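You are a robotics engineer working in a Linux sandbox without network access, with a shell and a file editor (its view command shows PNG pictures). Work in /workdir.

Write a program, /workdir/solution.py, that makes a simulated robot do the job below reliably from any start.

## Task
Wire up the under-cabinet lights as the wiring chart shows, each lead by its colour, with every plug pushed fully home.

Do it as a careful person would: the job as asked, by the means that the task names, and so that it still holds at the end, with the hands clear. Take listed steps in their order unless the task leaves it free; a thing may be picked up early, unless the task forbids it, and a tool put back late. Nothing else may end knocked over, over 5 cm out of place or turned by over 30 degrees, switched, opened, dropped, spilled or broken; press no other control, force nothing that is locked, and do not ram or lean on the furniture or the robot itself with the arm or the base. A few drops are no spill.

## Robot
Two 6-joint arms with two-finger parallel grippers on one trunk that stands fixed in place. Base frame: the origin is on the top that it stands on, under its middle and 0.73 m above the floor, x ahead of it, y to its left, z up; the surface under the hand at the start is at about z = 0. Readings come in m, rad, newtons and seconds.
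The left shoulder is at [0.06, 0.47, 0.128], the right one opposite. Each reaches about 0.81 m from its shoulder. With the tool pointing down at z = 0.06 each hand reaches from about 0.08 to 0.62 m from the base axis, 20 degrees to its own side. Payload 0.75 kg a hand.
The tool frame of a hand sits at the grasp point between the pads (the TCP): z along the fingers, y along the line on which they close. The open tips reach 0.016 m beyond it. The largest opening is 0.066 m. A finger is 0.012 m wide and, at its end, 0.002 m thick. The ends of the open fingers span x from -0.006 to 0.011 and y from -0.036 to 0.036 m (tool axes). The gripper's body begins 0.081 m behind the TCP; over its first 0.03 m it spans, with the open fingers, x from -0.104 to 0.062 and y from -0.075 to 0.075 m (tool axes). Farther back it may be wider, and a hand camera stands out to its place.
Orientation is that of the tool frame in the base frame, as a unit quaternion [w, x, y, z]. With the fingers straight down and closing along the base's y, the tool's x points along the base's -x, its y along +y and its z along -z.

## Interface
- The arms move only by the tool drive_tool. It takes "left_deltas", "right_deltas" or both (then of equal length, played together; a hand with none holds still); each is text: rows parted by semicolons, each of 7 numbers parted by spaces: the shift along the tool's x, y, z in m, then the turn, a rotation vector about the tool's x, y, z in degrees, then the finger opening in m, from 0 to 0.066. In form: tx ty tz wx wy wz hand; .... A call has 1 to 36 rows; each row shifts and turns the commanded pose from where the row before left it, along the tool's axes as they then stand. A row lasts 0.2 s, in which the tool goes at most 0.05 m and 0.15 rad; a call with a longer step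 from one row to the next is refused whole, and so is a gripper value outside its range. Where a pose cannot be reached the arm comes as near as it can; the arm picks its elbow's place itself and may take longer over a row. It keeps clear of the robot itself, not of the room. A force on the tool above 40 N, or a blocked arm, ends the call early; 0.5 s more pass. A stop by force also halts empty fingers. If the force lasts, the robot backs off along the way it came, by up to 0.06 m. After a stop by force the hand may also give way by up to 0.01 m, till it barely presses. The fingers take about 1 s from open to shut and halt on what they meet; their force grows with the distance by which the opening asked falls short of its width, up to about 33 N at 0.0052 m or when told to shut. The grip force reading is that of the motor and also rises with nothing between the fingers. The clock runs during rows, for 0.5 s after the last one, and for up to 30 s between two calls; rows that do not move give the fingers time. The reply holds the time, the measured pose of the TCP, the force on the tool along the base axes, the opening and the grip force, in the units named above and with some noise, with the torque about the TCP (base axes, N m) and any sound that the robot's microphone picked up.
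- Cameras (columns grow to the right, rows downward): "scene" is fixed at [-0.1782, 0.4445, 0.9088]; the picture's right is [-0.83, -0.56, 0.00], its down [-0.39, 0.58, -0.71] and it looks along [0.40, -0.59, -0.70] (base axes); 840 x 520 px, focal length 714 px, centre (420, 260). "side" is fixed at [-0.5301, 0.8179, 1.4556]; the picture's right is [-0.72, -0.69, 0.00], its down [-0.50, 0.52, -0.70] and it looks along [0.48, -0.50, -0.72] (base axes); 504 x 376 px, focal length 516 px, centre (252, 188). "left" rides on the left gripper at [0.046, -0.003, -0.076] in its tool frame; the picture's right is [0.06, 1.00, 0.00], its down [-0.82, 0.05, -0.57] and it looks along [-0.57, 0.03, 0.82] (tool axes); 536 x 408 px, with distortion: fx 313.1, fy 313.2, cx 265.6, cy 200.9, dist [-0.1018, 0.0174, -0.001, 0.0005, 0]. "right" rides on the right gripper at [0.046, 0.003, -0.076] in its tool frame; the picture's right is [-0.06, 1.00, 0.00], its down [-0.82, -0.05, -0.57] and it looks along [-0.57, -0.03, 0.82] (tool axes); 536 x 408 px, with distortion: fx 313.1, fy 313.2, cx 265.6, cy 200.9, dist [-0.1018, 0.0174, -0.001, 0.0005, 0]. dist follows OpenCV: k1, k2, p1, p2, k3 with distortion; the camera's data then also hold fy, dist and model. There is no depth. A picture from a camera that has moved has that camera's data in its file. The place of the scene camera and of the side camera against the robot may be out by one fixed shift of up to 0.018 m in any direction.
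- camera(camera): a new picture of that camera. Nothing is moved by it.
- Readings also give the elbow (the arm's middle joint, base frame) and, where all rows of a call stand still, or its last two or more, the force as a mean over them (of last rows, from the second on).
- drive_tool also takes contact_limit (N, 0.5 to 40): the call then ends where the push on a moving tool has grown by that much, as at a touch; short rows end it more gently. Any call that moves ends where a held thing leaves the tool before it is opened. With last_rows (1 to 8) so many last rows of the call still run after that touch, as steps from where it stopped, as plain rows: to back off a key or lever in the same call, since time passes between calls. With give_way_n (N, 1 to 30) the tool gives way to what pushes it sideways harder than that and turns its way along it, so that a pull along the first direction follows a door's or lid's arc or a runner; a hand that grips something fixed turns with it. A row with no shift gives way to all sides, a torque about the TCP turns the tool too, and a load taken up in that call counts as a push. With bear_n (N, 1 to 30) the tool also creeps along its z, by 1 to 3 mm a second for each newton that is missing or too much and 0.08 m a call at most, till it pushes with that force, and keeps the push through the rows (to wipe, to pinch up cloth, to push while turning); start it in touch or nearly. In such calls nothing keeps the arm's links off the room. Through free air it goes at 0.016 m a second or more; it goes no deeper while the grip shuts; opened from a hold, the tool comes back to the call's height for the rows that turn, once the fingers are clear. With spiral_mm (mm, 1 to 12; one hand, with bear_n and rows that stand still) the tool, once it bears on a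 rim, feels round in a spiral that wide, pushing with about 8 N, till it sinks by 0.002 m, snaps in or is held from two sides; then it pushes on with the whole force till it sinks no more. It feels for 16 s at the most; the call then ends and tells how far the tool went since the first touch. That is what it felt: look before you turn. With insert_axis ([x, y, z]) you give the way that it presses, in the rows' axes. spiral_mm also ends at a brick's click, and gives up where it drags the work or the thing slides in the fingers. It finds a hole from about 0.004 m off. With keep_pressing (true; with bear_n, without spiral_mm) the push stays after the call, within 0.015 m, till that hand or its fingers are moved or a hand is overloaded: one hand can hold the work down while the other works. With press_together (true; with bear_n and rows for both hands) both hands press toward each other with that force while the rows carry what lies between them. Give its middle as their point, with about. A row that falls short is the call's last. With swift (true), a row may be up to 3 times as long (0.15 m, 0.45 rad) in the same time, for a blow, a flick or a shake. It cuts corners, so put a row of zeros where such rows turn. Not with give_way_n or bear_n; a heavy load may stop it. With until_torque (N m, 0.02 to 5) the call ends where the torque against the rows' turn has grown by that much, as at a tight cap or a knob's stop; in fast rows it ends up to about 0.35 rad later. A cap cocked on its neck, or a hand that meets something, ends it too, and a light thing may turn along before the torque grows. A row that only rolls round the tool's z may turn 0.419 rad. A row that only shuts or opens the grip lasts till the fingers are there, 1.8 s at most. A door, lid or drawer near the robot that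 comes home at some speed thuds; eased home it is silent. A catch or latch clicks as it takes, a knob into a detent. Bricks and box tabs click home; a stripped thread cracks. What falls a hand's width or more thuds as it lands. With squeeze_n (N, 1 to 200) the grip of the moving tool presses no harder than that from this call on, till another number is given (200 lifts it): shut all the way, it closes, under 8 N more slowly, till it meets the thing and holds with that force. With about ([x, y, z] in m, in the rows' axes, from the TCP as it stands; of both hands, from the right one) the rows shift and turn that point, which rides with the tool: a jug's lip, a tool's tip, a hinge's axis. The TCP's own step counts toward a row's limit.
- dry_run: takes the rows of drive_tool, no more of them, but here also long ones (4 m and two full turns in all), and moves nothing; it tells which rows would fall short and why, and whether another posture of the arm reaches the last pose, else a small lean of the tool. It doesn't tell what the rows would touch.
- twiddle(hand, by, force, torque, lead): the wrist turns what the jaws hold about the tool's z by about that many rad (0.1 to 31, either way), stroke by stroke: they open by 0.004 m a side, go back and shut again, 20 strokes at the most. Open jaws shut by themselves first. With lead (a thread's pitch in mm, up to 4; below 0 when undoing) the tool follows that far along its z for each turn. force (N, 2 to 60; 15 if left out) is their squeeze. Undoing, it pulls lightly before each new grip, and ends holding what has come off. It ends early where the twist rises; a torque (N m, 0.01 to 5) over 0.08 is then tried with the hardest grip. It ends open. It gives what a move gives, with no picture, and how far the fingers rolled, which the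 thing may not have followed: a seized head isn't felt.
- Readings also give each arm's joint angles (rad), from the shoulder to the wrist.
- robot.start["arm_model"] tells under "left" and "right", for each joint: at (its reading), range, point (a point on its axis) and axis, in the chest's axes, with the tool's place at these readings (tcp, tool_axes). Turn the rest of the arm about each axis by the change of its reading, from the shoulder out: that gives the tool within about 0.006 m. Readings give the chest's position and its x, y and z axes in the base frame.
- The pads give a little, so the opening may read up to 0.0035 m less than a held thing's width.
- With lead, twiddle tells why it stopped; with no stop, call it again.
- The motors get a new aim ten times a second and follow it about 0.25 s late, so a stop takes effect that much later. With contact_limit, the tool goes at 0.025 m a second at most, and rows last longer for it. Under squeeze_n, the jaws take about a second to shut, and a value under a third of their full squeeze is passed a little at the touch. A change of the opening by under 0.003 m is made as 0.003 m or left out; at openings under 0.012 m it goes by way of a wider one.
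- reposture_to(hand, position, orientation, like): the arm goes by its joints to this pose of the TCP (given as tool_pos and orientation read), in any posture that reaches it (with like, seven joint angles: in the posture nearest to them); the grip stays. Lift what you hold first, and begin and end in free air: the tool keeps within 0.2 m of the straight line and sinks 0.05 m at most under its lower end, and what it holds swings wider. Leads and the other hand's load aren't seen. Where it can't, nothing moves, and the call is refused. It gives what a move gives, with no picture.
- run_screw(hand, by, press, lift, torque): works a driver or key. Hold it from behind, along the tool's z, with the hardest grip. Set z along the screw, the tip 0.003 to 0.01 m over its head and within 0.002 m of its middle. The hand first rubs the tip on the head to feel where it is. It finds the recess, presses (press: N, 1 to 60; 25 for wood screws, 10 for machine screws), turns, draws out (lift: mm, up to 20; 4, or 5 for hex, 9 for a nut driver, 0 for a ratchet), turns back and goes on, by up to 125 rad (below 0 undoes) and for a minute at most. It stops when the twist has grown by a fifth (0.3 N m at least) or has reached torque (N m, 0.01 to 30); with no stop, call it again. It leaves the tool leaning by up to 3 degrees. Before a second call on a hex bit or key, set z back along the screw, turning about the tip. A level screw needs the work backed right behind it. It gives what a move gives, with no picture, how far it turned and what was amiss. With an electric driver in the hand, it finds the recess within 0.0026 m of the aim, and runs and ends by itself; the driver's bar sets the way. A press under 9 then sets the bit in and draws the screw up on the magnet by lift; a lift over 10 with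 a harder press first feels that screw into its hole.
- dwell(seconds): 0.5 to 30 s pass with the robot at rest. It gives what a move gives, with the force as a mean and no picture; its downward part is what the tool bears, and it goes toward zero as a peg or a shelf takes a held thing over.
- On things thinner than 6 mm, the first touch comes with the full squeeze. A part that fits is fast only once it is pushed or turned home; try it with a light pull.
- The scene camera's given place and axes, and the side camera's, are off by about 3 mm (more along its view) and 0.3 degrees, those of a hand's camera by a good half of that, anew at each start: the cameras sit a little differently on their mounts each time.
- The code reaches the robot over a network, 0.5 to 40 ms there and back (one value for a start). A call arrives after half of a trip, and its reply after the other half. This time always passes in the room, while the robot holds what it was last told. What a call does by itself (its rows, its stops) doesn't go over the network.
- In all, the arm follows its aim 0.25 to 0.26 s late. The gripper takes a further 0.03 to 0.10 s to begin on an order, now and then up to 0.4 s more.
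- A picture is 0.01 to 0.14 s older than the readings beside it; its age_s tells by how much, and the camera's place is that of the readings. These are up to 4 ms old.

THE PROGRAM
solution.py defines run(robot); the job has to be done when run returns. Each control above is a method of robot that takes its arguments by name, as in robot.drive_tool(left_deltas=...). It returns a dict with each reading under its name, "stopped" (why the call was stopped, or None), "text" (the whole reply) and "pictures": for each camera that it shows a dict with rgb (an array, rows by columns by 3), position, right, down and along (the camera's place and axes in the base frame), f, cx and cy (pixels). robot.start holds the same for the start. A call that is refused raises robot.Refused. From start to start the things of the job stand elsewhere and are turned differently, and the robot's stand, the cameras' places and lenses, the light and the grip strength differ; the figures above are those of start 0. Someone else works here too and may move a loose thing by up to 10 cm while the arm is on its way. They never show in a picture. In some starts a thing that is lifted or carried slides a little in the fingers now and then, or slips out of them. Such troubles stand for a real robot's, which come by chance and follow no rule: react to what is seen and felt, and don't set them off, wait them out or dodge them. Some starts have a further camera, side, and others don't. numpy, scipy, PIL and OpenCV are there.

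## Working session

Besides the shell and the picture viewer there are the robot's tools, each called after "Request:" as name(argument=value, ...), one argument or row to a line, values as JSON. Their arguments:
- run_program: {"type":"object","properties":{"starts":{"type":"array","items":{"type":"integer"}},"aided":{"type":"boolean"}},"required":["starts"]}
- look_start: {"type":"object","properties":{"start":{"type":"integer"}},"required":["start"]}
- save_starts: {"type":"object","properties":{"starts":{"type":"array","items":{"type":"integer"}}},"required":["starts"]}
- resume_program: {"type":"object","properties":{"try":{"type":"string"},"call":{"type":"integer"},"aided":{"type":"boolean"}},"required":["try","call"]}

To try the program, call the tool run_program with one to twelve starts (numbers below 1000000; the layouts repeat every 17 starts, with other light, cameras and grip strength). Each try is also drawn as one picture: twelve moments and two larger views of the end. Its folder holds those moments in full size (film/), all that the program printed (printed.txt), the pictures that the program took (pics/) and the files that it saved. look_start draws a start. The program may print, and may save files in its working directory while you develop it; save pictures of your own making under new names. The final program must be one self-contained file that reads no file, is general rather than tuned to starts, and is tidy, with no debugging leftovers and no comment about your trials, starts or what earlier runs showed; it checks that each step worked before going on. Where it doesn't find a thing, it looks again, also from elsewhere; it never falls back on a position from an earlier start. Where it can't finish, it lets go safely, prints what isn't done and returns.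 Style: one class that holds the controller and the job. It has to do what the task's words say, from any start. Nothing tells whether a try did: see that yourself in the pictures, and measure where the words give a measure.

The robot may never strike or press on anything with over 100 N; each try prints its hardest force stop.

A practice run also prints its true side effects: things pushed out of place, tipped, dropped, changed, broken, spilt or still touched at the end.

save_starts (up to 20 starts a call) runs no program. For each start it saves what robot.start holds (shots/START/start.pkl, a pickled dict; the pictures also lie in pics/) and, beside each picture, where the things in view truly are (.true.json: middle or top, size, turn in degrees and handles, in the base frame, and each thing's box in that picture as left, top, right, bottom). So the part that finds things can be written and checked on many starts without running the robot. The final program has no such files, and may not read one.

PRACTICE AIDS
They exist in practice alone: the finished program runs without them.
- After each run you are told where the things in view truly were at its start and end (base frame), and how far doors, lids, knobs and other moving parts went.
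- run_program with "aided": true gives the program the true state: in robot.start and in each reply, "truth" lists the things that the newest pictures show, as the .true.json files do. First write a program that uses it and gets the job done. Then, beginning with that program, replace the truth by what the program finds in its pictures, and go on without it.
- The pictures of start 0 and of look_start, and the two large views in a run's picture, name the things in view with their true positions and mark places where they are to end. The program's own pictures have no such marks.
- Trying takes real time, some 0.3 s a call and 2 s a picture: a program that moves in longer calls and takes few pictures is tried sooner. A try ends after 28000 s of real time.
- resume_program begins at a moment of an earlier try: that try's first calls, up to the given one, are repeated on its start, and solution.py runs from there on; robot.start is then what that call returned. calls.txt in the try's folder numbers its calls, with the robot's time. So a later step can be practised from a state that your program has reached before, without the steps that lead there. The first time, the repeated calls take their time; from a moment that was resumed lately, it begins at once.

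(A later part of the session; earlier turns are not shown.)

```bash
cd /workdir; cat src/d_job.py
```

```text
    def survey(self):
        """Find the loose plugs, looking first where they were last seen."""
        wanted = {colour: len(self.free_sockets(colour)) for colour in CHART}
        stations, found, self.table = list(STATIONS), [], blank_map()
        while stations:
            sure = [plug for plug in found if plug.score > 0.65 or not self.failures_at(plug)
                    and any(old.colour == plug.colour and apart(old.pose, plug.pose) < 0.006 for old in self.loose)]
            missing = [colour for colour in CHART if sum(plug.colour == colour for plug in sure) < wanted[colour]]
            if not missing:
                break
            clues = [old.pose[1, 3] for old in self.loose if old.colour in missing
                     and not any(apart(old.pose, plug.pose) < 0.02 for plug in sure)]
            here = self.tool(self.working)[1, 3]
            station = min(stations, key=lambda s: s[2] + 0.2 * abs(s[1] - here)
                          + min((abs(s[1] - y) for y in clues), default=0))
            stations.remove(station)
            table = self.look_down(station, 0.18)
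            found = best_plugs(found + [plug for colour in missing for plug in find_plugs(table, colour)
                                        if gap_to(plug.pose[None, :3, 3], self.fixtures()) > MARGIN], wanted)
        self.loose = found

    def look_closely(self, plug):
        """See a plug from straight above, and what lies beside it; tells whether it is there."""
        for shift in ((0, 0), (-0.025, 0.025), (-0.025, -0.025)):
            table = self.look_down(plug.pose[:2, 3] + shift, 0.11)
            near = [other for other in find_plugs(table, plug.colour) if apart(other.pose, plug.pose) < 0.025]
            if near:
                best = max(near, key=lambda other: other.score)
                if best.score > plug.score - 0.1 or apart(best.pose, plug.pose) < 0.005:
                    plug.pose, plug.clutter = best.pose, best.clutter
                    return True
        return False

    def follow_cable(self, plug, length):
        """Trace a plug's cable for that length, looking along it as far as is needed."""
        cable = []
        for _ in range(5):
            traced = trace_cable(self.table.leads[plug.colour], plug.pose, length)
            if cable and len(traced) <= len(cable):
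                break
            cable = traced or [plug.pose]
            self.look_down(cable[-1][:2, 3], 0.13)
        return traced

    # ------------------------------------------------------------ planning

    def free_sockets(self, colour):
        return [socket for socket in CHART[colour] if socket not in self.filled]

    def wired(self):
        return [lead for lead in CHART if not self.free_sockets(lead)]

    def loose_plugs(self, colour):
        """The loose plugs of a lead that are known, the left one first."""
        return sorted((plug for plug in self.loose if plug.colour == colour), key=lambda plug: -plug.pose[1, 3])

    def failures_at(self, plug):
        return sum(apart(plug.pose, failure) < 0.02 for failure in self.failures)

    def strain(self, arm, tool):
        """A cost that grows as a pose, or the way to it, nears the end of the arm's reach."""
        room = min(self.room(arm, self.joints_for(arm, each)) for each in (tool, withdrawn(tool, 0.07)))
        return 4 * max(0.3 - room, 0) if room > 0.04 else np.inf

    def unwinds(self, arm, tools):
        """Would the wrist have to roll the long way round between these poses, and so twist a hanging lead?"""
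        return np.abs(np.diff([self.joints_for(arm, tool)[5] for tool in tools])).max() > np.pi

    def nearness(self, frame):
        """A cost that grows as a place nears the foot of an arm, where the hand has no room."""
        shoulders = apply(self.base(self.working.state), [arm.chain.shoulder for arm in self.arms.values()])
        return 15 * max(0.19 - np.linalg.norm(shoulders[:, :2] - frame[:2, 3], axis=1).min(), 0)

    def fixtures(self):
        """The boxes of what stands round the leads, the robot's own feet included."""
        places = [np.zeros(2)] + [arm.chain.shoulder[:2] for arm in self.arms.values()]
        feet = [apply(self.base(self.working.state), [*place, 0]) for place in places]
        return [*SURROUNDINGS, *(part[:2] for part in RAIL_PARTS),
                *(foot + [(-half, -half, 0), (half, half, top)]
                  for foot in feet for half, top in ((0.1, 0.02), (0.07, 0.3)))]

    def way_for(self, thing, target, grasps, arm_costs):
        """The best arm and grasp to take a thing to a pose; it has no arm if there is no way."""
        boxes = self.fixtures() + [plug_box(socket) for socket in self.filled if apart(seated(socket), target) > 0.001]
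        best = Record(cost=np.inf, crowding=np.inf, arm=None)
        hanging = any(abs(SOCKETS[socket][1] - thing.pose[1, 3]) < 0.035 for socket in self.filled)
        for name, option in product(arm_costs, grasps):
            arm, (beside, blocked) = self.arms[name], thing.clutter[option.along]
            over = option.high and not (hanging and thing.pose[0, 3] > -0.1)
            crowding = 12 * blocked + (3 if over else 12) * beside + 0.6 * option.high
            cost = option.cost + crowding + arm_costs[name] + 0.5 * (arm is not self.working)
            if cost >= best.cost or not arm.usable:
                continue
            ends = astride(thing.pose, option.hold), target @ option.hold
            cost += sum(self.strain(arm, end) for end in ends) + 2 * self.unwinds(arm, ends)
            if cost < best.cost and all(gap_to(apply(withdrawn(end, by), HAND), boxes) > MARGIN
                                        for end, by in product(ends, (0, 0.03, 0.06))):
                best = Record(cost=cost, crowding=crowding, arm=arm, hold=option.hold, start=ends[0], end=ends[1])
        return best

    def way_to_socket(self, plug, socket, arms=("right", "left")):
        """An arm pushes the better, the less it has to reach sideways; one that has failed comes later."""
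        aside = {name: SOCKETS[socket][1] - apply(self.base(self.arms[name].state), self.arms[name].chain.shoulder)[1]
                 for name in arms}
        return self.way_for(plug, seated(socket), PLUG_GRASPS, {
            name: 10 * max(abs(aside[name]) - 0.35, 0) + self.pushes[socket].count(name) for name in arms})

    def free_spots(self, plugs, length):
        """Places to lay one plug, or both plugs of a lead, with that much cable behind; each with its cost."""
        colour, width = plugs[0].colour, 0.025 * len(plugs)
        here = np.mean([plug.pose[1, 3] for plug in plugs])
        bound_for = np.mean([SOCKETS[socket][1] for socket in self.free_sockets(colour)])
        others = cv2.GaussianBlur(np.maximum(self.table.taken - self.table.leads[colour], 0), (0, 0), 3)
        earlier, wired = self.order()[:self.order().index(colour)], self.wired()
        for x, y, yaw in product(np.arange(-0.1, -0.24, -0.018), np.arange(-0.28, 0.37, 0.02), (0, -25, 25)):
            spot = lying(x, y, yaw)
            yield (4 * abs(x + 0.1) + 2 * abs(y - here) + 4 * abs(y - bound_for) + abs(yaw) / 100
                   + 25 * cover(others, spot, (-0.04, 0.03), (-width, width))
                   + 15 * cover(others, spot, (-length, -0.04), (-width, width))
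                   + sum(apart(spot, other.pose) < width + 0.015 for other in self.loose if other.colour != colour)
                   + sum(2 * (in_loop(place, lead, 0.035) or lead in wired and fouls(place, colour, lead))
                         for lead in earlier
                         for place in apply(spot, [(0, width - 0.025, 0), (0, 0.025 - width, 0)]))), spot

    def cable_grips(self, plug, cable, ideal):
        """The best places to pinch a plug's cable, about that far along it."""
        others = np.maximum(self.table.taken - self.table.leads[plug.colour], 0)
        grips = []
        for index, frame in list(enumerate(cable))[2::2]:
            length = TIP[0] + STRIDE * (index + 1)
            around = (max(cover(self.table.taken, frame, (-0.009, 0.009), (side * 0.006, side * 0.018))
                          for side in (1, -1)), cover(others, frame, (-0.009, 0.009), (-0.006, 0.006)))
            grip = Record(pose=frame, length=length, clutter={0: around})
            grip.cost = 25 * abs(length - ideal) + 12 * sum(around) + self.nearness(frame) + 2 * self.failures_at(grip)
            if abs(length - ideal) < 0.05:
                grips.append(grip)
        return sorted(grips, key=lambda grip: grip.cost)[:6]

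    def shift_options(self, plugs, cable, ideal):
        """Grips on a cable, each with where to lay it and the two places where its plugs hang from it; by cost."""
        colour = plugs[0].colour
        middle = np.mean([plug.pose[:3, 3] for plug in plugs], axis=0)
        anchors = [seated(socket)[:3, 3] for socket in CHART[colour] if socket in self.filled]
        options = []
        for grip, (cost, spot) in product(self.cable_grips(plugs[0], cable, ideal), self.free_spots(plugs, ideal)):
            rest = LEAD_LENGTH[colour] - grip.length
            longer = max(grip.length, rest) if len(plugs) == 2 else grip.length
            side = np.sign(np.cross(middle - grip.pose[:3, 3], plugs[0].pose[:3, 3] - middle)[2])
            target = spot @ pose(turn("z", 90 * side), (0.008 - longer, 0, 0))
            tops = np.array([(min(middle[0], -0.06), middle[1], 0), apply(spot, [0.06, 0, 0])]) + [0, 0, longer + 0.05]
            for anchor in anchors:
                tops[0] = tethered(tops[0], anchor, 0.85 * rest)
            if all(np.linalg.norm([tops[1], target[:3, 3]] - anchor, axis=1).max() < 0.85 * rest for anchor in anchors):
                cost += grip.cost + self.nearness(target) + abs(heading(inv(grip.pose) @ target)) / 150
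                options.append(Record(cost=cost, grip=grip, target=target, tops=tops))
        return sorted(options, key=lambda option: option.cost)

    def way_to_shift(self, plugs, cable, ideal):
        """How to pinch a cable, peel it off the table till its plugs hang, and lay it down again; or None."""
        for option in self.shift_options(plugs, cable, ideal)[:150]:
            way = self.way_for(option.grip, option.target, CABLE_GRASPS, dict.fromkeys(self.arms, 0))
            if way.cost >= way.crowding + 2.5:
                continue
            way.up = [raised(way.start, 0.03), *(self.leaned(way.arm, pose(end[:3, :3], top), top)
                                                 for end, top in zip((way.start, way.end), option.tops))]
            path = [*way.up, raised(way.end, 0.03)]
            if any(tool is None for tool in path) or self.unwinds(way.arm, path) or not passes(path, self.fixtures()):
                continue
            if way.arm is not self.working or self.within_reach(
                    way.arm, withdrawn(way.start, 0.04), raised(way.start, -0.002), *way.up, way.end):
                return way
        return None

    def order(self):
        """The leads in the order in which they are to be plugged in."""
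        def rank(colour):
            setbacks = self.setbacks[colour] // 4 + (not self.loose_plugs(colour))
            return bool(self.free_sockets(colour)), setbacks, len(self.free_sockets(colour)), ORDER.index(colour)

        return sorted(CHART, key=rank)

    def choose(self):
        """The loose plug to take next, and its socket; a plug is not taken past its twin."""
        for colour in self.order():
            plugs = self.loose_plugs(colour)
            if len(plugs) == 2:
                options = [(apart(plug.pose, seated(socket)) + 0.1 * self.failures_at(plug) + self.nearness(plug.pose)
                            + 10 * max(0.05 - side * (SOCKETS[socket][1] - twin.pose[1, 3]), 0), plug, socket)
                           for plug, twin, socket, side in zip(plugs, plugs[::-1], CHART[colour], (1, -1))]
            else:
                options = [(apart(plug.pose, seated(socket)), plug, socket)
                           for plug, socket in product(plugs, self.free_sockets(colour))]
            if options:
                return min(options, key=lambda option: option[0])[1:]
        return None, None

    def hidden_plug(self, colours):
        """A loose plug of one of these leads that cannot be made out, placed by its cable."""
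        for colour in sorted(colours, key=lambda colour: self.setbacks[colour]):
            twins = [seated(socket) for socket in CHART[colour] if socket in self.filled]
            if len(twins) < 2:
                end = cable_end(self.table.leads[colour], (twins or [lying(-0.2, 0, 0)])[0], 0.5 - 0.2 * len(twins))
                if end is not None:
                    return Record(colour=colour, pose=end)
        raise RuntimeError("no loose plug is in view")

    def in_the_way(self, plug, socket):
        """The colour of a loose lead that has to move before this plug goes in, if there is one.

        That is a lead over which this one would come to hang, or this one, if it is trapped or would be dragged."""
        for other in sorted(self.loose, key=lambda other: (other.colour == plug.colour, other.pose[1, 3])):
            place = other.pose[:3, 3]
            if other.colour != plug.colour:
                must_move = in_loop(place, plug.colour, 0.025)
            else:
                dragged = (apart(other.pose, seated(socket)) > LEAD_LENGTH[plug.colour]
                           or any(fouls(place, plug.colour, lead) for lead in self.wired()))
                must_move = any(in_loop(place, lead, -0.01) for lead in self.wired()) or other is not plug and dragged
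            if must_move and len(self.free_sockets(other.colour)) == 2 and self.shifts[other.colour, plug.colour] < 2:
                self.shifts[other.colour, plug.colour] += 1
                return other.colour
        return None

    # ------------------------------------------------------------ handling a lead

    def feel_down(self, arm, tool, lowest):
        """Lower the hand toward a pose on the table, till it touches or is only that high over the pose."""
        self.move(arm, raised(tool, 0.0135), step=0.002)
        free = arm.force[2]
        for height in np.arange(0.012, lowest - 0.001, -0.0015):
            self.move(arm, raised(tool, height), free=False)
            if arm.force[2] > free + 6:
                break
        if arm.force[2] > free + 12:
            self.move(arm, raised(tool, height + 0.001), free=False)

    def pinch_cable(self, arm, tool):
        """Shut the fingers on a cable: down at the table, or else higher up, where it may arch."""
        self.travel(arm, withdrawn(tool, 0.04), 0.03)
        for lowest in (-0.0045, -0.0075, 0.012):
            self.settle(arm, raised(tool, 0.019), 0.003)
            self.feel_down(arm, tool, lowest)
            if not self.grip(arm, 0) and arm.gap > CABLE_GAP:
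                return
            self.move(arm, raised(tool, 0.025), step=0.008)
< truncated lines 247-287 >
...D)
            if propped.share > 0.7 and propped.merit > result.merit + 3:
                result = propped
        if result.share < 0.45 or result.support < 25:
            raise RuntimeError("the %s plug is not under the hand" % plug.colour)
        plug.pose = plug.pose @ twist(result.state)
        ray = plug.pose[:3, 3] - view.pose[:3, 3]
        plug.pose = shifted(plug.pose, ray / ray[2] * max(-0.001 - apply(plug.pose, PLUG_PARTS[0])[:, 2].min(), 0))

    def close_on(self, arm, plug, hold):
        """Shut the fingers on a plug and nothing else, and note where it must then sit in them."""
        self.grip(arm, 0)
        if arm.gap < PLUG_GAP:
            raise RuntimeError("the fingers have missed the %s plug" % plug.colour)
        self.widths.append(arm.gap)
        if arm.gap > min(np.median(self.widths) + 0.00035, WIDE_GAP):
            raise RuntimeError("the fingers hold more than the %s plug" % plug.colour)
        miss = untwist(hold @ inv(self.tool(arm)) @ upright(plug.pose)) * [1, 0, 1, 0, 1, 0]
        arm.held = Record(colour=plug.colour, gripped=inv(hold) @ twist(miss), pose=inv(hold) @ twist(miss))

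    def pick(self, arm, plug, socket, way):
        """Take a loose plug from the sides, and lift it."""
        self.travel(arm, withdrawn(way.start, 0.045), 0.04)
        self.measure_lying(arm, plug, True)
        way = self.way_to_socket(plug, socket, [arm.name])
        if way.arm is None:
            raise RuntimeError("the %s plug cannot be reached" % plug.colour)
        for _ in range(3):
            self.move(arm, withdrawn(astride(plug.pose, way.hold), 0.02), opening=NARROW, step=0.01)
            self.measure_lying(arm, plug, False)
            if np.linalg.norm((withdrawn(astride(plug.pose, way.hold), 0.02) - self.tool(arm))[:3, 3]) < 0.003:
                break
        self.settle(arm, astride(plug.pose, way.hold), 0.002)
        self.close_on(arm, plug, way.hold)
        tip = apply(plug.pose, TIP)
        if any(abs(SOCKETS[other][1] - tip[1]) < 0.03 for other in self.filled) and tip[0] > -0.045:
            self.move(arm, shifted(self.tool(arm), [-0.045 - tip[0], 0, 0.004]), step=0.01, free=False)
        self.move(arm, withdrawn(self.tool(arm), 0.035), step=0.01)
        self.look_at_held(arm)

    def look_at_held(self, arm):
        """Check that the plug is still well in the fingers, and see where it is."""
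        if arm.gap < PLUG_GAP:
            raise RuntimeError("the %s plug has slipped out of the fingers" % arm.held.colour)
        self.look(arm)
        if arm.gap > WIDE_GAP or not 3 < np.degrees(np.arcsin(arm.held.pose[2, 0])) < 50:
            raise RuntimeError("the %s plug has turned in the fingers" % arm.held.colour)

    def carry(self, arm, target):
        """Take the held plug forward and then along the rail, to above the target; tells whether it got there."""
        plug = self.tool(arm) @ arm.held.pose
        ahead = pose(target[:3, :3], (max(plug[0, 3], target[0, 3]), plug[1, 3], 0))
        start, corner, end = (pose(each[:3, :3], (min(each[0, 3], -0.055), each[1, 3], 0.055)) @ inv(arm.held.pose)
                              for each in (plug, ahead, target))
        if self.strain(arm, corner) == 0 and passes([start, corner, end], SURROUNDINGS):
            return self.haul(arm, start, corner, end)
        return self.haul(arm, start, end)

    def release(self, arm):
        arm.held = None
        self.grip(arm, float(np.clip(arm.gap + 0.013, NARROW, OPEN)))
        self.move(arm, withdrawn(self.tool(arm), 0.045), step=0.012)

    def tip(self, arm, socket):
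        """Where the held plug's pin ends, from the socket's mouth."""
        return apply(self.tool(arm) @ arm.held.pose, TIP) - SOCKETS[socket]

    def holding(self, arm, socket, depth, aside):
        """The hand's pose with the held plug's pin that deep in the socket."""
        return shifted(seated(socket, depth), np.r_[0, aside]) @ inv(arm.held.pose)

    def pressing(self, arm, tool, force):
        """The command with which the hand, at that pose, slides on and pushes straight toward the rail."""
        pin = apply(arm.held.pose, TIP)
        joints = self.joints_for(arm, tool)
        lag = arm.sag + FRICTION * np.sign(self.joints_for(arm, shifted(tool, (0.002, 0, 0))) - joints)
        lever = jacobian(lambda at: apply(self.base(arm.state) @ forward(arm.chain, at + arm.state[OFFSET]), pin),
                         joints)[0]
        strain = force * lever / STIFFNESS
        while True:
            command = forward(arm.chain, joints + lag + strain)
            if np.linalg.norm((command - arm.read)[:3, 3]) < REACH_BEYOND or np.abs(strain).max() < 0.001:
                return command
            strain[np.abs(strain).argmax()] *= 0.97

    def line_up(self, arm, socket, aside):
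        """Bring the pin to just before the socket's mouth; tells whether it is there."""
        for depth, tolerance in ((-0.02, 0.01), (-0.009, 0.003), (-0.003, 0.0012)):
            for _ in range(6):
                self.move(arm, self.holding(arm, socket, depth, aside), step=-0.7 * depth + 0.002)
                self.look_at_held(arm)
                miss = np.linalg.norm(self.tip(arm, socket)[1:] - aside)
                if miss < tolerance:
                    break
        return miss < 0.004

    def note_snap(self, arm):
        """A snap was heard: the held plug has gone home."""
        for socket in CHART[arm.held.colour]:
            if np.linalg.norm(self.tip(arm, socket)) < 0.025:
                for known in (self.filled, self.snapped, self.home):
                    known.add(socket)

    def note_empty(self, socket):
        for known in (self.filled, self.snapped, self.home):
            known.discard(socket)
        self.pushes[socket].clear()

    def push(self, arm, socket, aside=(0, 0)):
        """Push harder and harder, rocking the plug, till it misses or slides, or once more after it has snapped."""
        trim, first_held = np.zeros(3), arm.held.pose
        for force in range(4, 34, 3):
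            snapped = socket in self.home
            tool = self.holding(arm, socket, min(self.tip(arm, socket)[0] + 0.001, PIN_LENGTH), aside)
            stopped = self.drive(arm, [self.pressing(arm, swung(tool, SOCKETS[socket], trim + rock), force)
                                       for rock in ROCKING])
            if snapped or stopped or arm.gap < PLUG_GAP:
                break
            self.look(arm)
            tip = self.tip(arm, socket)
            if socket not in self.filled and (np.linalg.norm(tip[1:]) > 0.0045 or tip[0] < 0.003 and force >= 7):
                break
            if force >= 7:
                self.filled.add(socket)
            if (inv(first_held) @ arm.held.pose)[0, 3] < -0.003:
                break
            trim = np.clip(trim - 0.6 * untwist(self.tool(arm) @ arm.held.pose)[3:], -0.06, 0.06)
        if not stopped:
            self.drive(arm, [self.pressing(arm, self.tool(arm), less) for less in np.linspace(force, -2, 8)[1:]])

    def plug_in(self, arm, socket):
        """Try the held plug in its socket, a little to the sides too, till its pin goes in."""
        for aside in 0.0012 * np.array([(0, 0), (0, 0), (0, 1), (0, -1), (1, 0), (-1, 0)]):
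            if self.line_up(arm, socket, aside):
                self.move(arm, self.holding(arm, socket, 0.004, aside), step=0.002, free=False)
                self.look_at_held(arm)
                self.push(arm, socket, aside)
                if socket in self.filled:
                    return
            self.move(arm, shifted(self.tool(arm), [-0.045 - self.tip(arm, socket)[0], 0, 0]), step=0.006, free=False)
            self.look_at_held(arm)
        raise RuntimeError("the pin does not find the socket '%s'" % socket)

    def check_socket(self, arm, socket):
        """Note what a new picture shows of a socket; gives the pose of the plug in it, if one is seen."""
        view = self.look(arm)
        seen = inv(view.pose)
        result = fit_plug(view, seen @ seated(socket), LEAD_FOR[socket], SEATED_SPREAD, (6, 4, 2),
                          [np.r_[short, np.zeros(5)] for short in (0, -0.003, -0.006)])
        if result.share < 0.9 and match_socket(view, seen, SOCKETS[socket], 4) is not None:
            self.note_empty(socket)
            return None
        if result.share < 0.6 or result.support < 40:
            return None
        if result.state[0] > -0.0007 and (socket in self.snapped or len(self.pushes[socket]) > 2):
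            self.home.add(socket)
        elif result.state[0] < (-0.001 if result.share > 0.9 else -0.0015):
            self.home.discard(socket)
        return seated(socket) @ twist(result.state)

    def press_home(self, socket):
        """Take a new grip on a plug that is part of the way in, and push it again."""
        plug = Record(colour=LEAD_FOR[socket], pose=seated(socket, 0.006), clutter=NO_CLUTTER)
        way = self.way_to_socket(plug, socket)
        self.pushes[socket].append(way.arm and way.arm.name)
        if way.arm is None:
            raise RuntimeError("the plug in '%s' cannot be reached" % socket)
        arm = self.use(way.arm.name)
        self.travel(arm, withdrawn(way.start, 0.045), NARROW)
        for by in (0.02, 0.02, 0):
            measured = self.check_socket(arm, socket)
            if socket in self.home or socket not in self.filled:
                return
            plug.pose = plug.pose if measured is None else measured
            self.settle(arm, withdrawn(astride(plug.pose, way.hold), by), 0.002)
        try:
            self.close_on(arm, plug, way.hold)
        finally:
            if arm.gap < PLUG_GAP and measured is None:
                self.note_empty(socket)
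        self.look(arm)
        self.push(arm, socket)
        self.release(arm)
        self.check_socket(arm, socket)

    def put_down(self, arm):
        """Lay the held plug on a free spot near where it is."""
        plug = self.tool(arm) @ arm.held.pose
        if plug[0, 3] > -0.045:
            self.move(arm, shifted(self.tool(arm), [-0.05 - plug[0, 3], 0, 0]), step=0.006, free=False)
        spots = [lying(min(plug[0, 3], -0.085) - back, plug[1, 3] + side, heading(plug))
                 for back, side in product((0, 0.025, 0.05), (0, -0.025, 0.025))]
        self.carry(arm, min(spots, key=lambda spot: apart(spot, plug)
                            + cover(self.table.taken, spot, (-0.03, 0.025), (-0.02, 0.02))))
        plug = self.tool(arm) @ arm.held.pose
        spot = lying(*plug[:2, 3], heading(plug))
        self.failures.append(spot)
        for height in (0.015, 0.003):
            self.move(arm, raised(spot, height) @ inv(arm.held.pose), step=0.01, free=height > 0.01)

    def let_go(self):
        """Put down what the working hand holds, unless it is in a socket, and lift the hand clear."""
        arm = self.working
        if arm.opening >= NARROW:
            return
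        try:
            self.grip(arm, 0)
            if (arm.held and arm.gap > PLUG_GAP
                    and all(np.abs(self.tip(arm, socket) - [0.008, 0, 0]).max() > 0.005 for socket in self.filled)):
                self.put_down(arm)
        finally:
            self.release(arm)

    # ------------------------------------------------------------ the job

    def wire_one(self):
        """Take one loose plug to its socket, or clear the way for that."""
        self.survey()
        plug, socket = self.choose()
        if plug is None:
            self.lift_out(CHART)
            return
        obstacle = self.in_the_way(plug, socket)
        if obstacle and self.shift_clear(*self.loose_plugs(obstacle)):
            return
        setbacks = self.setbacks[plug.colour]
        self.setbacks[plug.colour] += 1
        self.failures.append(plug.pose)
        if not self.look_closely(plug):
            if self.failures_at(plug) < 2:
                raise RuntimeError("the %s plug is no longer where it was" % plug.colour)
            self.lift_out([plug.colour])
            return
        way = self.way_to_socket(plug, socket)
        shift_first = setbacks % 2 == 0 if way.crowding > CROWDED else setbacks % 3 == 2
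        if shift_first or way.arm is None:
            plugs = self.loose_plugs(plug.colour)
            if len(plugs) == 2 and self.shift_clear(*plugs) or self.shift_clear(plug):
                return
        if way.arm is None:
            raise RuntimeError("the %s plug cannot be reached" % plug.colour)
        arm = self.use(way.arm.name)
        self.pick(arm, plug, socket, way)
        if not self.carry(arm, seated(socket)):
            raise RuntimeError("the %s lead has caught on something" % plug.colour)
        self.plug_in(arm, socket)
        self.failures.pop()
        self.setbacks[plug.colour] = 0
        self.loose = [other for other in self.loose if other is not plug]
        self.pushes[socket].append(arm.name)
        self.release(arm)
        self.check_socket(arm, socket)

    def inspect(self):
        """Look at every plug in the rail once more."""
        self.tugged = False
        for socket in [socket for socket in SOCKETS if socket in self.filled]:
            plug = Record(pose=seated(socket), clutter=NO_CLUTTER)
            way = self.way_for(plug, plug.pose, PLUG_GRASPS, {name: 5 * (name != "right") for name in self.arms})
            if way.arm:
                self.travel(self.use(way.arm.name), withdrawn(way.start, 0.06), OPEN)
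                self.check_socket(way.arm, socket)

    def next_step(self):
        """Do the next thing that is needed; tells whether the job is done."""
        self.let_go()
        if self.tugged:
            self.inspect()
        short = min(self.filled - self.home, key=lambda socket: (len(self.pushes[socket]), socket), default=None)
        if short and (len(self.pushes[short]) < 4 or len(self.filled) == len(SOCKETS)):
            self.press_home(short)
        elif len(self.filled) < len(SOCKETS):
            self.wire_one()
        else:
            self.inspect()
            return len(self.home) == len(SOCKETS)
        return False

    def attempt(self, step):
        """Run a step, and report the trouble if it meets any."""
        try:
            return step()
        except (RuntimeError, self.robot.Refused) as trouble:
            print("Trouble:", trouble)
            return False

    def run(self):
        try:
            if any(self.attempt(self.find_rail) for _ in range(3)):
                for _ in range(MOST_STEPS):
                    if self.attempt(self.next_step):
                        break
        finally:
            self.attempt(self.let_go)
            self.attempt(lambda: self.park(self.working))
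            for socket in SOCKETS:
                if socket not in self.home:
                    print("Not done: the %s lead is %s '%s'." % (
                        LEAD_FOR[socket], "not fully home in" if socket in self.filled else "not plugged into", socket))
```

```bash
cd /workdir; cat src/d_job.py | sed -n 240,292p; echo ------; grep -E "CHOOSE|PLAN|DRAW|TROUBLE|SNAG|DEPTH|PRESS|END" runs/029_start396/log.txt | cut -c1-200 | head -70; ls runs/029_start396 | head -50
```

```text
        self.travel(arm, withdrawn(tool, 0.04), 0.03)
        for lowest in (-0.0045, -0.0075, 0.012):
            self.settle(arm, raised(tool, 0.019), 0.003)
            self.feel_down(arm, tool, lowest)
            if not self.grip(arm, 0) and arm.gap > CABLE_GAP:
                return
            self.move(arm, raised(tool, 0.025), step=0.008)
            self.grip(arm, 0.03)
        raise RuntimeError("the fingers have missed the cable")

    def shift_clear(self, *plugs):
        """Lift a plug to a free place by its cable, or both by the lead's middle; tells whether there was a way."""
        ideal = LEAD_LENGTH[plugs[0].colour] / 2 if len(plugs) == 2 else 0.06
        ways = (self.way_to_shift(ends, self.follow_cable(ends[0], ideal + 0.05), ideal)
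                for ends in permutations(plugs))
        way = next(filter(None, ways), None)
        if way is None:
            return False
        arm, end = self.use(way.arm.name), way.start
        self.failures.append(way.start)
        self.pinch_cable(arm, way.start)
        try:
            if self.haul(arm, *way.up):
                self.failures.pop()
                end = way.end
        finally:
            if arm.gap > CABLE_GAP:
                self.move(arm, raised(end, 0.03), raised(end, 0.019), step=0.016)
                self.feel_down(arm, end, 0.009)
        self.release(arm)
        self.grip(arm, OPEN)
        return True

    def lift_out(self, colours):
        """Bring a loose plug that cannot be made out into the open."""
        plug = self.hidden_plug(colours)
        self.setbacks[plug.colour] += 1
        if not self.shift_clear(plug):
            raise RuntimeError("a hidden plug cannot be lifted out")

    def measure_lying(self, arm, plug, first):
        """Correct a loose plug's pose from a new picture; at first it may be far off, or propped up."""
        view = self.look(arm)
        seen = inv(view.pose) @ plug.pose
        result = fit_plug(view, seen, plug.colour, LYING_SPREAD, (8, 4, 2))
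        if first or result.share < 0.6:
            result = fit_plug(view, seen, plug.colour, LYING_SPREAD, (20, 14, 10, 6, 4, 2))
            propped = fit_plug(view, seen, plug.colour, PROPPED_SPREAD, (12, 8, 5, 3, 2), PROPPED)
            if propped.share > 0.7 and propped.merit > result.merit + 3:
                result = propped
        if result.share < 0.45 or result.support < 25:
            raise RuntimeError("the %s plug is not under the hand" % plug.colour)
        plug.pose = plug.pose @ twist(result.state)
------
17 CHOOSE red (-68,-188,3) splitter A
20 DRAW yellow (-48,-47,9) cable 243 ideal 191 [-225.6 -91.5 16.0] -> [-377.0 -36.3 16.0] right tilt 0 [3.7 0.0 10.0] cost 0.0 crowd 0.0
62 CHOOSE red (-69,-188,3) splitter A
65 DRAW blue (-75,46,-24) cable 243 ideal 191 [-250.4 103.0 17.7] -> [-377.0 60.7 17.7] right tilt 15 [0.7 0.0 11.7] cost 0.5 crowd 0.0
110 CHOOSE red (-68,-188,3) splitter A
112 PLAN red (-69,-188,3) right tilt 15 [-1.6 0.0 12.7] cost 0.4 crowd 0.0 0/0 0/0 0/0 0/0 0/0
114 PLAN red (-68,-188,4) right tilt 15 [-1.6 0.0 12.7] cost 0.4 crowd 0.0 0/0 0/0 0/0 0/0 0/0
147 DEPTH splitter A 10.1 sh 1.00 sup 154 home
155 CHOOSE red (-69,-205,-66) range light
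157 PLAN red (-69,-206,-66) right tilt 20 [-2.8 0.0 12.9] cost 0.2 crowd 0.0 0/0 0/0 0/0 0/0 0/0
159 PLAN red (-69,-205,-65) right tilt 20 [-2.8 0.0 12.9] cost 0.2 crowd 0.0 0/0 0/0 0/0 0/0 0/0
196 DEPTH range light 10.2 sh 1.00 sup 150 home
202 CHOOSE yellow (-202,-10,-3) splitter C
204 PLAN yellow (-203,-9,-3) right tilt 25 [-4.0 0.0 13.1] cost 0.0 crowd 0.0 0/0 0/0 0/0 0/0 0/0
206 PLAN yellow (-201,-9,-3) right tilt 25 [-4.0 0.0 13.1] cost 0.0 crowd 0.0 0/0 0/0 0/0 0/0 0/0
245 DEPTH splitter C 9.9 sh 1.00 sup 150 home
253 CHOOSE yellow (-155,-112,-60) pantry light
255 PLAN yellow (-155,-113,-60) right tilt 20 [-2.8 0.0 12.9] cost 0.2 crowd 0.0 0/0 0/0 0/0 0/0 0/0
257 PLAN yellow (-155,-112,-59) right tilt 20 [-2.8 0.0 12.9] cost 0.2 crowd 0.0 0/0 0/0 0/0 0/0 0/0
320 DEPTH pantry light 10.1 sh 1.00 sup 154 home
328 CHOOSE blue (-131,-125,-18) sink light
333 DRAW blue (-195,92,42) cable 243 ideal 191 [-315.5 -41.6 16.0] -> [-377.0 -36.3 16.0] right tilt 0 [3.7 0.0 10.0] cost 0.0 crowd 0.0
378 CHOOSE blue (-188,-65,0) sink light
380 PLAN blue (-188,-65,0) right tilt 25 [-4.0 0.0 13.1] cost 0.0 crowd 0.0 0/0 0/0 0/0 0/0 0/0
382 PLAN blue (-187,-65,1) right tilt 25 [-4.0 0.0 13.1] cost 0.0 crowd 0.0 0/0 0/0 0/0 0/0 0/0
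416 DEPTH sink light 9.9 sh 1.00 sup 150 home
422 CHOOSE blue (-186,35,72) splitter B
424 PLAN blue (-186,35,72) right tilt 20 [-2.8 0.0 12.9] cost 0.3 crowd 0.0 0/0 0/0 0/0 0/0 0/0
426 PLAN blue (-185,37,70) right tilt 20 [-2.8 0.0 12.9] cost 0.3 crowd 0.0 0/0 0/0 0/0 0/0 0/0
468 DEPTH splitter B 10.0 sh 1.00 sup 150 home
472 CHOOSE black (-106,144,-39) supply out
475 DRAW white (-73,348,0) cable 179 ideal 129 [-195.7 332.0 17.7] -> [-223.0 340.7 17.7] right tilt 15 [0.7 0.0 11.7] cost 0.5 crowd 0.0
517 CHOOSE black (-106,144,-39) supply out
519 PLAN black (-105,143,-39) left tilt 25 [-4.0 0.0 13.1] cost 1.2 crowd 0.0 0/0 0/0 0/0 0/0 0/0
529 PLAN black (-104,143,-40) left tilt 25 [-4.0 0.0 13.1] cost 0.8 crowd 0.0 0/0 0/0 0/0 0/0 0/0
562 DEPTH supply out 10.5 sh 0.89 sup 108 home
566 CHOOSE black (-125,140,-78) dimmer in
568 PLAN black (-125,140,-81) right tilt 25 [-4.0 0.0 13.1] cost 1.4 crowd 0.0 0/0 0/0 0/0 0/0 0/0
572 PLAN black (-124,138,-79) right tilt 25 [-4.0 0.0 13.1] cost 0.9 crowd 0.0 0/0 0/0 0/0 0/0 0/0
613 DEPTH dimmer in 10.5 sh 0.68 sup 66 home
615 CHOOSE white (-102,327,12) splitter in
618 DRAW white (-111,382,9) cable 179 ideal 129 [-226.5 340.2 17.7] -> [-313.3 180.6 17.7] right tilt 14 [0.6 0.3 11.7] cost 1.1 crowd 0.0
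666 CHOOSE white (-182,169,9) splitter in
671 DRAW white (-209,229,9) cable 179 ideal 129 [-310.6 169.0 15.8] -> [-220.3 134.2 15.8] right tilt 14 [-5.8 -2.7 9.8] cost 1.1 crowd 0.0
716 CHOOSE white (-91,131,9) splitter in
718 PLAN white (-90,131,9) right tilt 25 [-4.0 0.0 13.1] cost 0.0 crowd 0.0 0/0 0/0 0/0 0/0 0/0
720 PLAN white (-92,131,10) right tilt 25 [-4.0 0.0 13.1] cost 0.0 crowd 0.0 0/0 0/0 0/0 0/0 0/0
749 DEPTH splitter in 9.7 sh 1.00 sup 146 home
751 CHOOSE white (-109,202,36) dimmer out
753 PLAN white (-110,201,36) right tilt 25 [-7.0 0.0 13.1] cost 0.6 crowd 0.0 6/0 0/0 16/0 0/0 18/2
755 PLAN white (-110,201,32) right tilt 25 [-7.0 0.0 13.1] cost 0.6 crowd 0.0 6/0 0/0 16/0 0/0 18/2
800 DEPTH dimmer out 7.5 sh 1.00 sup 142 SHORT
800 PRESS dimmer out
800 PLAN white (-17,162,0) right tilt 25 [-4.0 0.0 13.1] cost 1.5 crowd 0.0 0/0 0/0 0/0 0/0 0/0
802 DEPTH dimmer out 7.6 sh 1.00 sup 144 SHORT
806 DEPTH dimmer out 7.4 sh 1.00 sup 139 SHORT
808 DEPTH dimmer out 7.2 sh 1.00 sup 139 SHORT
835 DEPTH dimmer out 7.6 sh 1.00 sup 146 SHORT
835 PRESS dimmer out
835 PLAN white (-17,162,0) right tilt 25 [-4.0 0.0 13.1] cost 2.5 crowd 0.0 0/0 0/0 0/0 0/0 0/0
837 DEPTH dimmer out 7.5 sh 1.00 sup 145 SHORT
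840 DEPTH dimmer out 7.5 sh 1.00 sup 140 SHORT
842 DEPTH dimmer out 7.1 sh 1.00 sup 139 SHORT
870 DEPTH dimmer out 7.6 sh 1.00 sup 148 SHORT
870 PRESS dimmer out
870 PLAN white (-17,162,0) right tilt 25 [-4.0 0.0 13.1] cost 3.5 crowd 0.0 0/0 0/0 0/0 0/0 0/0
872 DEPTH dimmer out 7.6 sh 1.00 sup 144 SHORT
874 DEPTH dimmer out 7.5 sh 1.00 sup 140 SHORT
876 DEPTH dimmer out 7.3 sh 1.00 sup 141 SHORT
904 DEPTH dimmer out 7.6 sh 1.00 sup 146 SHORT
calls.txt
calls_000.pkl
calls_001.pkl
calls_002.pkl
calls_003.pkl
calls_004.pkl
calls_005.pkl
calls_006.pkl
calls_007.pkl
calls_008.pkl
calls_009.pkl
calls_010.pkl
calls_011.pkl
calls_012.pkl
calls_013.pkl
calls_014.pkl
calls_015.pkl
calls_016.pkl
calls_017.pkl
calls_018.pkl
calls_019.pkl
calls_020.pkl
calls_021.pkl
calls_022.pkl
calls_023.pkl
calls_024.pkl
calls_025.pkl
calls_026.pkl
calls_027.pkl
calls_028.pkl
calls_029.pkl
calls_030.pkl
calls_031.pkl
calls_032.pkl
calls_033.pkl
calls_034.pkl
calls_035.pkl
calls_036.pkl
calls_037.pkl
calls_038.pkl
calls_039.pkl
film
film.png
log.txt
map_0017_s.png
map_0020_d.png
map_0062_s.png
map_0065_d.png
map_0110_s.png
map_0155_s.png
```

```bash
cd /workdir; cat src/a_geom.py
```

```text
"""Wire up the under-cabinet lights: five leads, ten plugs, each pushed fully home.

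All places are kept in the rail's frame: x runs into the sockets from the devices' front
faces, y along the rail to the robot's left, z up from the table.  A plug's frame has its
origin in the middle of the plug's body and x toward the pin.
"""
from collections import Counter
from itertools import permutations, product
from types import SimpleNamespace as Record

import cv2
import numpy as np
from scipy import ndimage
from scipy.spatial.transform import Rotation

# The wiring chart: lead colour -> its two sockets, the left one first.
CHART = {
    "black": ("supply out", "dimmer in"),
    "white": ("dimmer out", "splitter in"),
    "red": ("splitter A", "range light"),
    "blue": ("splitter B", "sink light"),
    "yellow": ("splitter C", "pantry light"),
}
LEAD_FOR = {socket: colour for colour, sockets in CHART.items() for socket in sockets}
# The length of each lead, between the middles of its plugs.
LEAD_LENGTH = {"black": 0.258, "white": 0.258, "red": 0.382, "blue": 0.382, "yellow": 0.382}

# The rail and its devices: (low corner, high corner, edge radius, colour).
WOOD, TABLE = (140, 110, 62), (125, 128, 132)
DARK, GREY, WHITE = (22, 22, 24), (95, 100, 110), (200, 200, 200)
RAIL_PARTS = [
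    ((-0.0008, -0.3284, 0.0014), (0.0793, 0.3658, 0.0118), 0.0003, WOOD),
    ((0.0, 0.2347, 0.0118), (0.0605, 0.3496, 0.0481), 0.0046, DARK),
    ((0.0, 0.1419, 0.0118), (0.0556, 0.2221, 0.0472), 0.0046, GREY),
    ((0.0, -0.0424, 0.0118), (0.0509, 0.1226, 0.0461), 0.0046, DARK),
    ((0.0, -0.1273, 0.012), (0.0691, -0.0587, 0.0467), 0.0046, WHITE),
    ((0.0, -0.2193, 0.012), (0.0691, -0.1507, 0.0467), 0.0046, WHITE),
    ((0.0, -0.3113, 0.012), (0.0691, -0.2427, 0.0467), 0.0046, WHITE),
]
RAIL = Record(**{key: np.array(values, float)
                 for key, values in zip(("lo", "hi", "radius", "colour"), zip(*RAIL_PARTS))})
SOCKET_HEIGHT, HOLE_RADIUS, RING_RADIUS = 0.026, 0.00325, 0.004
SOCKETS = {name: np.array([0.0, y, SOCKET_HEIGHT]) for name, y in {
    "supply out": 0.277, "dimmer in": 0.202, "dimmer out": 0.162,
    "splitter in": 0.100, "splitter A": 0.060, "splitter B": 0.020, "splitter C": -0.020,
    "sink light": -0.093, "range light": -0.185, "pantry light": -0.277}.items()}

# A plug: a square body, the pin ahead of it and a conical strain relief behind it.
HALF_LENGTH, HALF_WIDTH, PIN_LENGTH = 0.013, 0.006, 0.010
BODY = Record(lo=-np.array([[0.0134, 0.00595, 0.00595]]), hi=np.array([[0.0133, 0.00595, 0.00595]]),
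              radius=np.array([0.0015]))
RELIEF = ((-0.013, 0.00445), (-0.023, 0.00297))
CREASE = np.array([(-0.0134, y, 0.0046) for y in np.linspace(-0.004, 0.004, 8)])
TIP = np.array([HALF_LENGTH + PIN_LENGTH, 0.0, 0.0])
PLUG_PARTS = [np.array([signs * (BODY.hi[0] - 0.0008 * (1 - axis))
                        for signs in product((1, -1), repeat=3) for axis in np.eye(3)])]
PLUG_PARTS += [np.array([(x, r * np.cos(a), r * np.sin(a)) for x, r in ends for a in np.arange(12) * np.pi / 6])
               for ends in (RELIEF, ((-0.023, 0.0018), (-0.038, 0.0018)), ((0.013, 0.0028), (0.023, 0.0028)))]
# The mix of R, G and B in which a lead stands out.
HUES = {"red": (1, -0.5, -0.5), "blue": (-1, 0, 1), "yellow": (0.5, 0.5, -1),
        "white": (0.1, 0.3, 0.6), "black": (-0.34, -0.33, -0.33)}

# The outline of a finger as the hand's camera sees it (tool axes, y from the pad outward).
FINGER = np.array([[0.0157, 0.0264, -0.027], [0.0085, 0.0027, 0.016], [0.0085, 0, 0.016], [-0.0012, 0, 0.016],
                   [-0.025, 0.006, -0.055], [-0.033, 0.008, -0.075], [-0.033, 0.09, -0.075],
                   [0.0157, 0.09, -0.027]])
PAD_MIDDLE, FINGER_HEEL, FINGER_END = 0.0037, 0.0085, 0.016
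OPEN, NARROW = 0.066, 0.024
# The openings above which the shut fingers hold a cable, a plug, or more than a plug.
CABLE_GAP, PLUG_GAP, WIDE_GAP = 0.0008, 0.008, 0.0128
JOINTS = [0, 1, 3, 4, 5, 6]
# How stiff the joints are, in N m per rad, and how far friction makes them trail their commands.
STIFFNESS = np.array([65.0, 265.0, 260.0, 60.0, 240.0, 45.0])
FRICTION = np.array([0.0035, 0.013, 0.0065, 0.0035, 0.0035, 0.0035])

# The hand keeps this far from these boxes: the chart, the bench on the right, the plumbing parts on the left.
MARGIN = 0.003
SURROUNDINGS = [((0.095, -0.4, 0.0), (0.3, 0.4, 0.18)), ((-0.22, -0.9, 0.0), (0.5, -0.362, 0.175)),
                ((-0.24, 0.435, 0.0), (-0.075, 1.0, 0.105)), ((-0.24, 0.44, 0.0), (0.3, 1.0, 0.06)),
                ((-0.24, 0.53, 0.0), (0.3, 1.0, 0.105))]


# ---------------------------------------------------------------- poses and kinematics

def pose(rotation=np.eye(3), place=(0, 0, 0)):
    matrix = np.eye(4)
    matrix[:3, :3], matrix[:3, 3] = rotation, place
    return matrix


def turn(axes, angles):
    return Rotation.from_euler(axes, angles, degrees=True).as_matrix()


def nearest_rotation(columns):
    left, _, right = np.linalg.svd(np.column_stack(columns))
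    return left @ right


def inv(matrix):
    return pose(matrix[:3, :3].T, -matrix[:3, :3].T @ matrix[:3, 3])


def twist(vector):
    return pose(cv2.Rodrigues(np.array(vector[3:6], float))[0], vector[:3])


def untwist(matrix):
    return np.r_[matrix[:3, 3], Rotation.from_matrix(matrix[:3, :3]).as_rotvec()]


def apply(matrix, points):
    return np.asarray(points) @ matrix[:3, :3].T + matrix[:3, 3]


def shifted(matrix, by):
    return pose(place=by) @ matrix


def raised(matrix, by):
    return shifted(matrix, (0, 0, by))


def swung(matrix, pivot, rotation):
    """A pose turned about a point by a rotation vector."""
    return twist(np.r_[pivot, rotation]) @ shifted(matrix, -pivot)


def unit(vectors):
    return vectors / (np.linalg.norm(vectors, axis=-1, keepdims=True) + 1e-12)


def heading(matrix):
    """Where a frame's x axis points on the table, in degrees."""
    return np.degrees(np.arctan2(matrix[1, 0], matrix[0, 0]))


def tool_pose(place, yaw=0.0, tilt=0.0):
    """Fingers down, leaning forward by tilt, the whole turned by yaw."""
    return pose(turn("ZY", [yaw, -tilt]) @ np.diag([-1.0, 1.0, -1.0]), place)


def make_chain(model, chest):
    points = np.array(model["point"])[JOINTS] + chest
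    chain = Record(at=np.array(model["at"])[JOINTS], range=np.array(model["range"])[JOINTS],
                   axes=unit(np.array(model["axis"])[JOINTS]), points=points,
                   tool=pose(nearest_rotation(model["tool_axes"]), np.array(model["tcp"]) + chest),
                   shoulder=points[1], wrist=points[4])
    chain.upper = np.linalg.norm(points[2] - points[1])
    chain.fore = np.linalg.norm(points[4] - points[2])
    chain.wrist_in_tool = apply(inv(chain.tool), chain.wrist)
    straight = forward(chain, chain.at * [1, 1, 1, 0, 0, 0])
    chain.roll_signs = np.sign([chain.axes[3] @ straight[:3, 2], chain.axes[5] @ chain.tool[:3, 2]])
    return chain


def forward(chain, joints):
    total = np.eye(4)
    for axis, point, angle in zip(chain.axes, chain.points, joints - chain.at):
        rotation = cv2.Rodrigues(axis * angle)[0]
        total = total @ pose(rotation, point - rotation @ point)
    return total @ chain.tool


def arm_angles(chain, wrist):
    """Azimuth, upper arm's fall and elbow's bend that put the wrist at that place."""
    offset = wrist - chain.shoulder
    span = np.linalg.norm(offset)
    bend = (span ** 2 - chain.upper ** 2 - chain.fore ** 2) / (2 * chain.upper * chain.fore)
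    rise = (span ** 2 + chain.upper ** 2 - chain.fore ** 2) / (2 * chain.upper * span)
    return np.array([np.arctan2(offset[1], offset[0]) * np.sign(chain.axes[0, 2]),
                     -np.arcsin(offset[2] / span) - np.arccos(np.clip(rise, -1, 1)),
                     np.arccos(np.clip(bend, -1, 1))])


def backward(chain, tool):
    """The joint angles for a tool pose, with the elbow up and the wrist bent down."""
    joints = ideal_backward(chain, tool)
    return 2 * joints - ideal_backward(chain, forward(chain, joints))


def ideal_backward(chain, tool):
    joints = np.zeros(6)
    joints[:3] = (chain.at[:3] + arm_angles(chain, apply(tool, chain.wrist_in_tool))
                  - arm_angles(chain, chain.wrist))
    rest = forward(chain, joints)[:3, :3].T @ tool[:3, :3]
    joints[3] = chain.roll_signs[0] * np.arctan2(rest[1, 2], rest[0, 2])
    joints[4] = np.arccos(np.clip(rest[2, 2], -1, 1))
    joints[5] = chain.roll_signs[1] * np.arctan2(rest[2, 1], -rest[2, 0])
    return joints


def jacobian(function, at, step=1e-5):
    value = function(at)
    return np.column_stack([(function(at + step * e) - value) / step for e in np.eye(len(at))])


def grasp(tilt, along, clearance):
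    """The hand's pose in a lying plug's frame, with the finger ends that far over the table."""
    sin, cos = np.sin(np.radians(tilt)), np.cos(np.radians(tilt))
    height = clearance - HALF_WIDTH + FINGER_END * cos + max(FINGER_HEEL * sin, FINGER[3, 0] * sin)
    return tool_pose((along + PAD_MIDDLE / cos - height * sin / cos, 0, height), 0, tilt)


def lying(x, y, yaw):
    return pose(turn("z", yaw), (x, y, HALF_WIDTH))


def upright(plug):
    """A plug's pose without as much of its roll as the fingers take out when they close."""
    yaw, pitch, roll = Rotation.from_matrix(plug[:3, :3]).as_euler("ZYX", degrees=True)
    roll = (roll + 45) % 90 - 45
    return pose(turn("ZYX", [yaw, pitch, np.sign(roll) * np.clip(abs(roll) - 12, 0, 20)]), plug[:3, 3])


def seated(socket, depth=PIN_LENGTH):
    """A plug's pose with its pin that deep in a socket."""
    return pose(place=SOCKETS[socket] - TIP + [depth, 0, 0])


def in_loop(place, colour, margin):
    """Is a place on the table within that margin of where a lead hangs once it is plugged in?"""
    left, right = (SOCKETS[socket][1] for socket in CHART[colour])
    depth = 0.036 + np.sqrt((LEAD_LENGTH[colour] / 2 - 0.023) ** 2 - ((left - right) / 2) ** 2)
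    return place[0] > -depth - margin and right - margin < place[1] < left + margin


def apart(a, b):
    return np.linalg.norm(a[:2, 3] - b[:2, 3])


def tethered(place, anchor, length):
    """The nearest place at the same height that is within that length of the anchor."""
    outward = (place - anchor) * [1, 1, 0]
    radius = np.sqrt(max(length ** 2 - (place[2] - anchor[2]) ** 2, 0))
    return place - unit(outward) * max(np.linalg.norm(outward) - radius, 0)


def fouls(place, colour, lead):
    """Would a loose plug be dragged against a neighbouring lead's loop when its twin is plugged in?"""
    (left, right), (other_left, other_right) = ([SOCKETS[socket][1] for socket in CHART[each]]
                                                for each in (colour, lead))
    if other_right < left and right < other_left:
        return False
    twin = seated(CHART[colour][1 if other_right > left else 0])[:3, 3]
    return in_loop(tethered(place, twin, 0.65 * LEAD_LENGTH[colour]), lead, 0.02)


def withdrawn(tool, by):
    return tool @ pose(place=(0, 0, -by))


def hand_points(opening):
    """Points on the fingers and on the gripper's body."""
    fingers = [(x, side * (opening / 2 + y), FINGER_END - rise)
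               for rise in np.arange(0, 0.06, 0.004) for side in (1, -1)
               for x in np.linspace(FINGER[3, 0] - 0.335 * rise, FINGER_HEEL + 0.17 * rise, 4)
               for y in np.linspace(0, min(0.0027 + 0.55 * rise, 0.028), 3)]
    bar = product(np.linspace(-0.03, 0.03, 4), np.linspace(-0.075, 0.075, 11), (-0.081, -0.111))
    spine = product(np.linspace(-0.11, 0.065, 11), (-0.025, 0, 0.025), (-0.081, -0.111))
    camera = product((0.035, 0.065), (-0.02, 0.02), (-0.068,))
    return np.array([*fingers, *bar, *spine, *camera])


HAND = hand_points(NARROW)


def astride(plug, hold):
    """The hand's pose for a hold on a plug, drawn back if a finger would meet the table."""
    tool = upright(plug) @ hold
    return withdrawn(tool, max(-apply(tool, HAND)[:, 2].min(), 0))


def plug_box(socket):
    return SOCKETS[socket] + [(-0.036, -HALF_WIDTH, -HALF_WIDTH), (0, HALF_WIDTH, HALF_WIDTH)]


def gap_to(points, boxes):
    """How near the points come to the boxes."""
    low, high = np.moveaxis(np.array(boxes), 1, 0)
    return np.maximum(low - points[:, None], points[:, None] - high).max(2).min()


def passes(tools, boxes):
    """Does the hand keep clear of the boxes on its straight way through these poses?"""
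    return all(gap_to(apply(start @ twist(share * untwist(inv(start) @ goal)), HAND), boxes) > MARGIN
               for start, goal in zip(tools, tools[1:]) for share in np.linspace(0, 1, 8))
```

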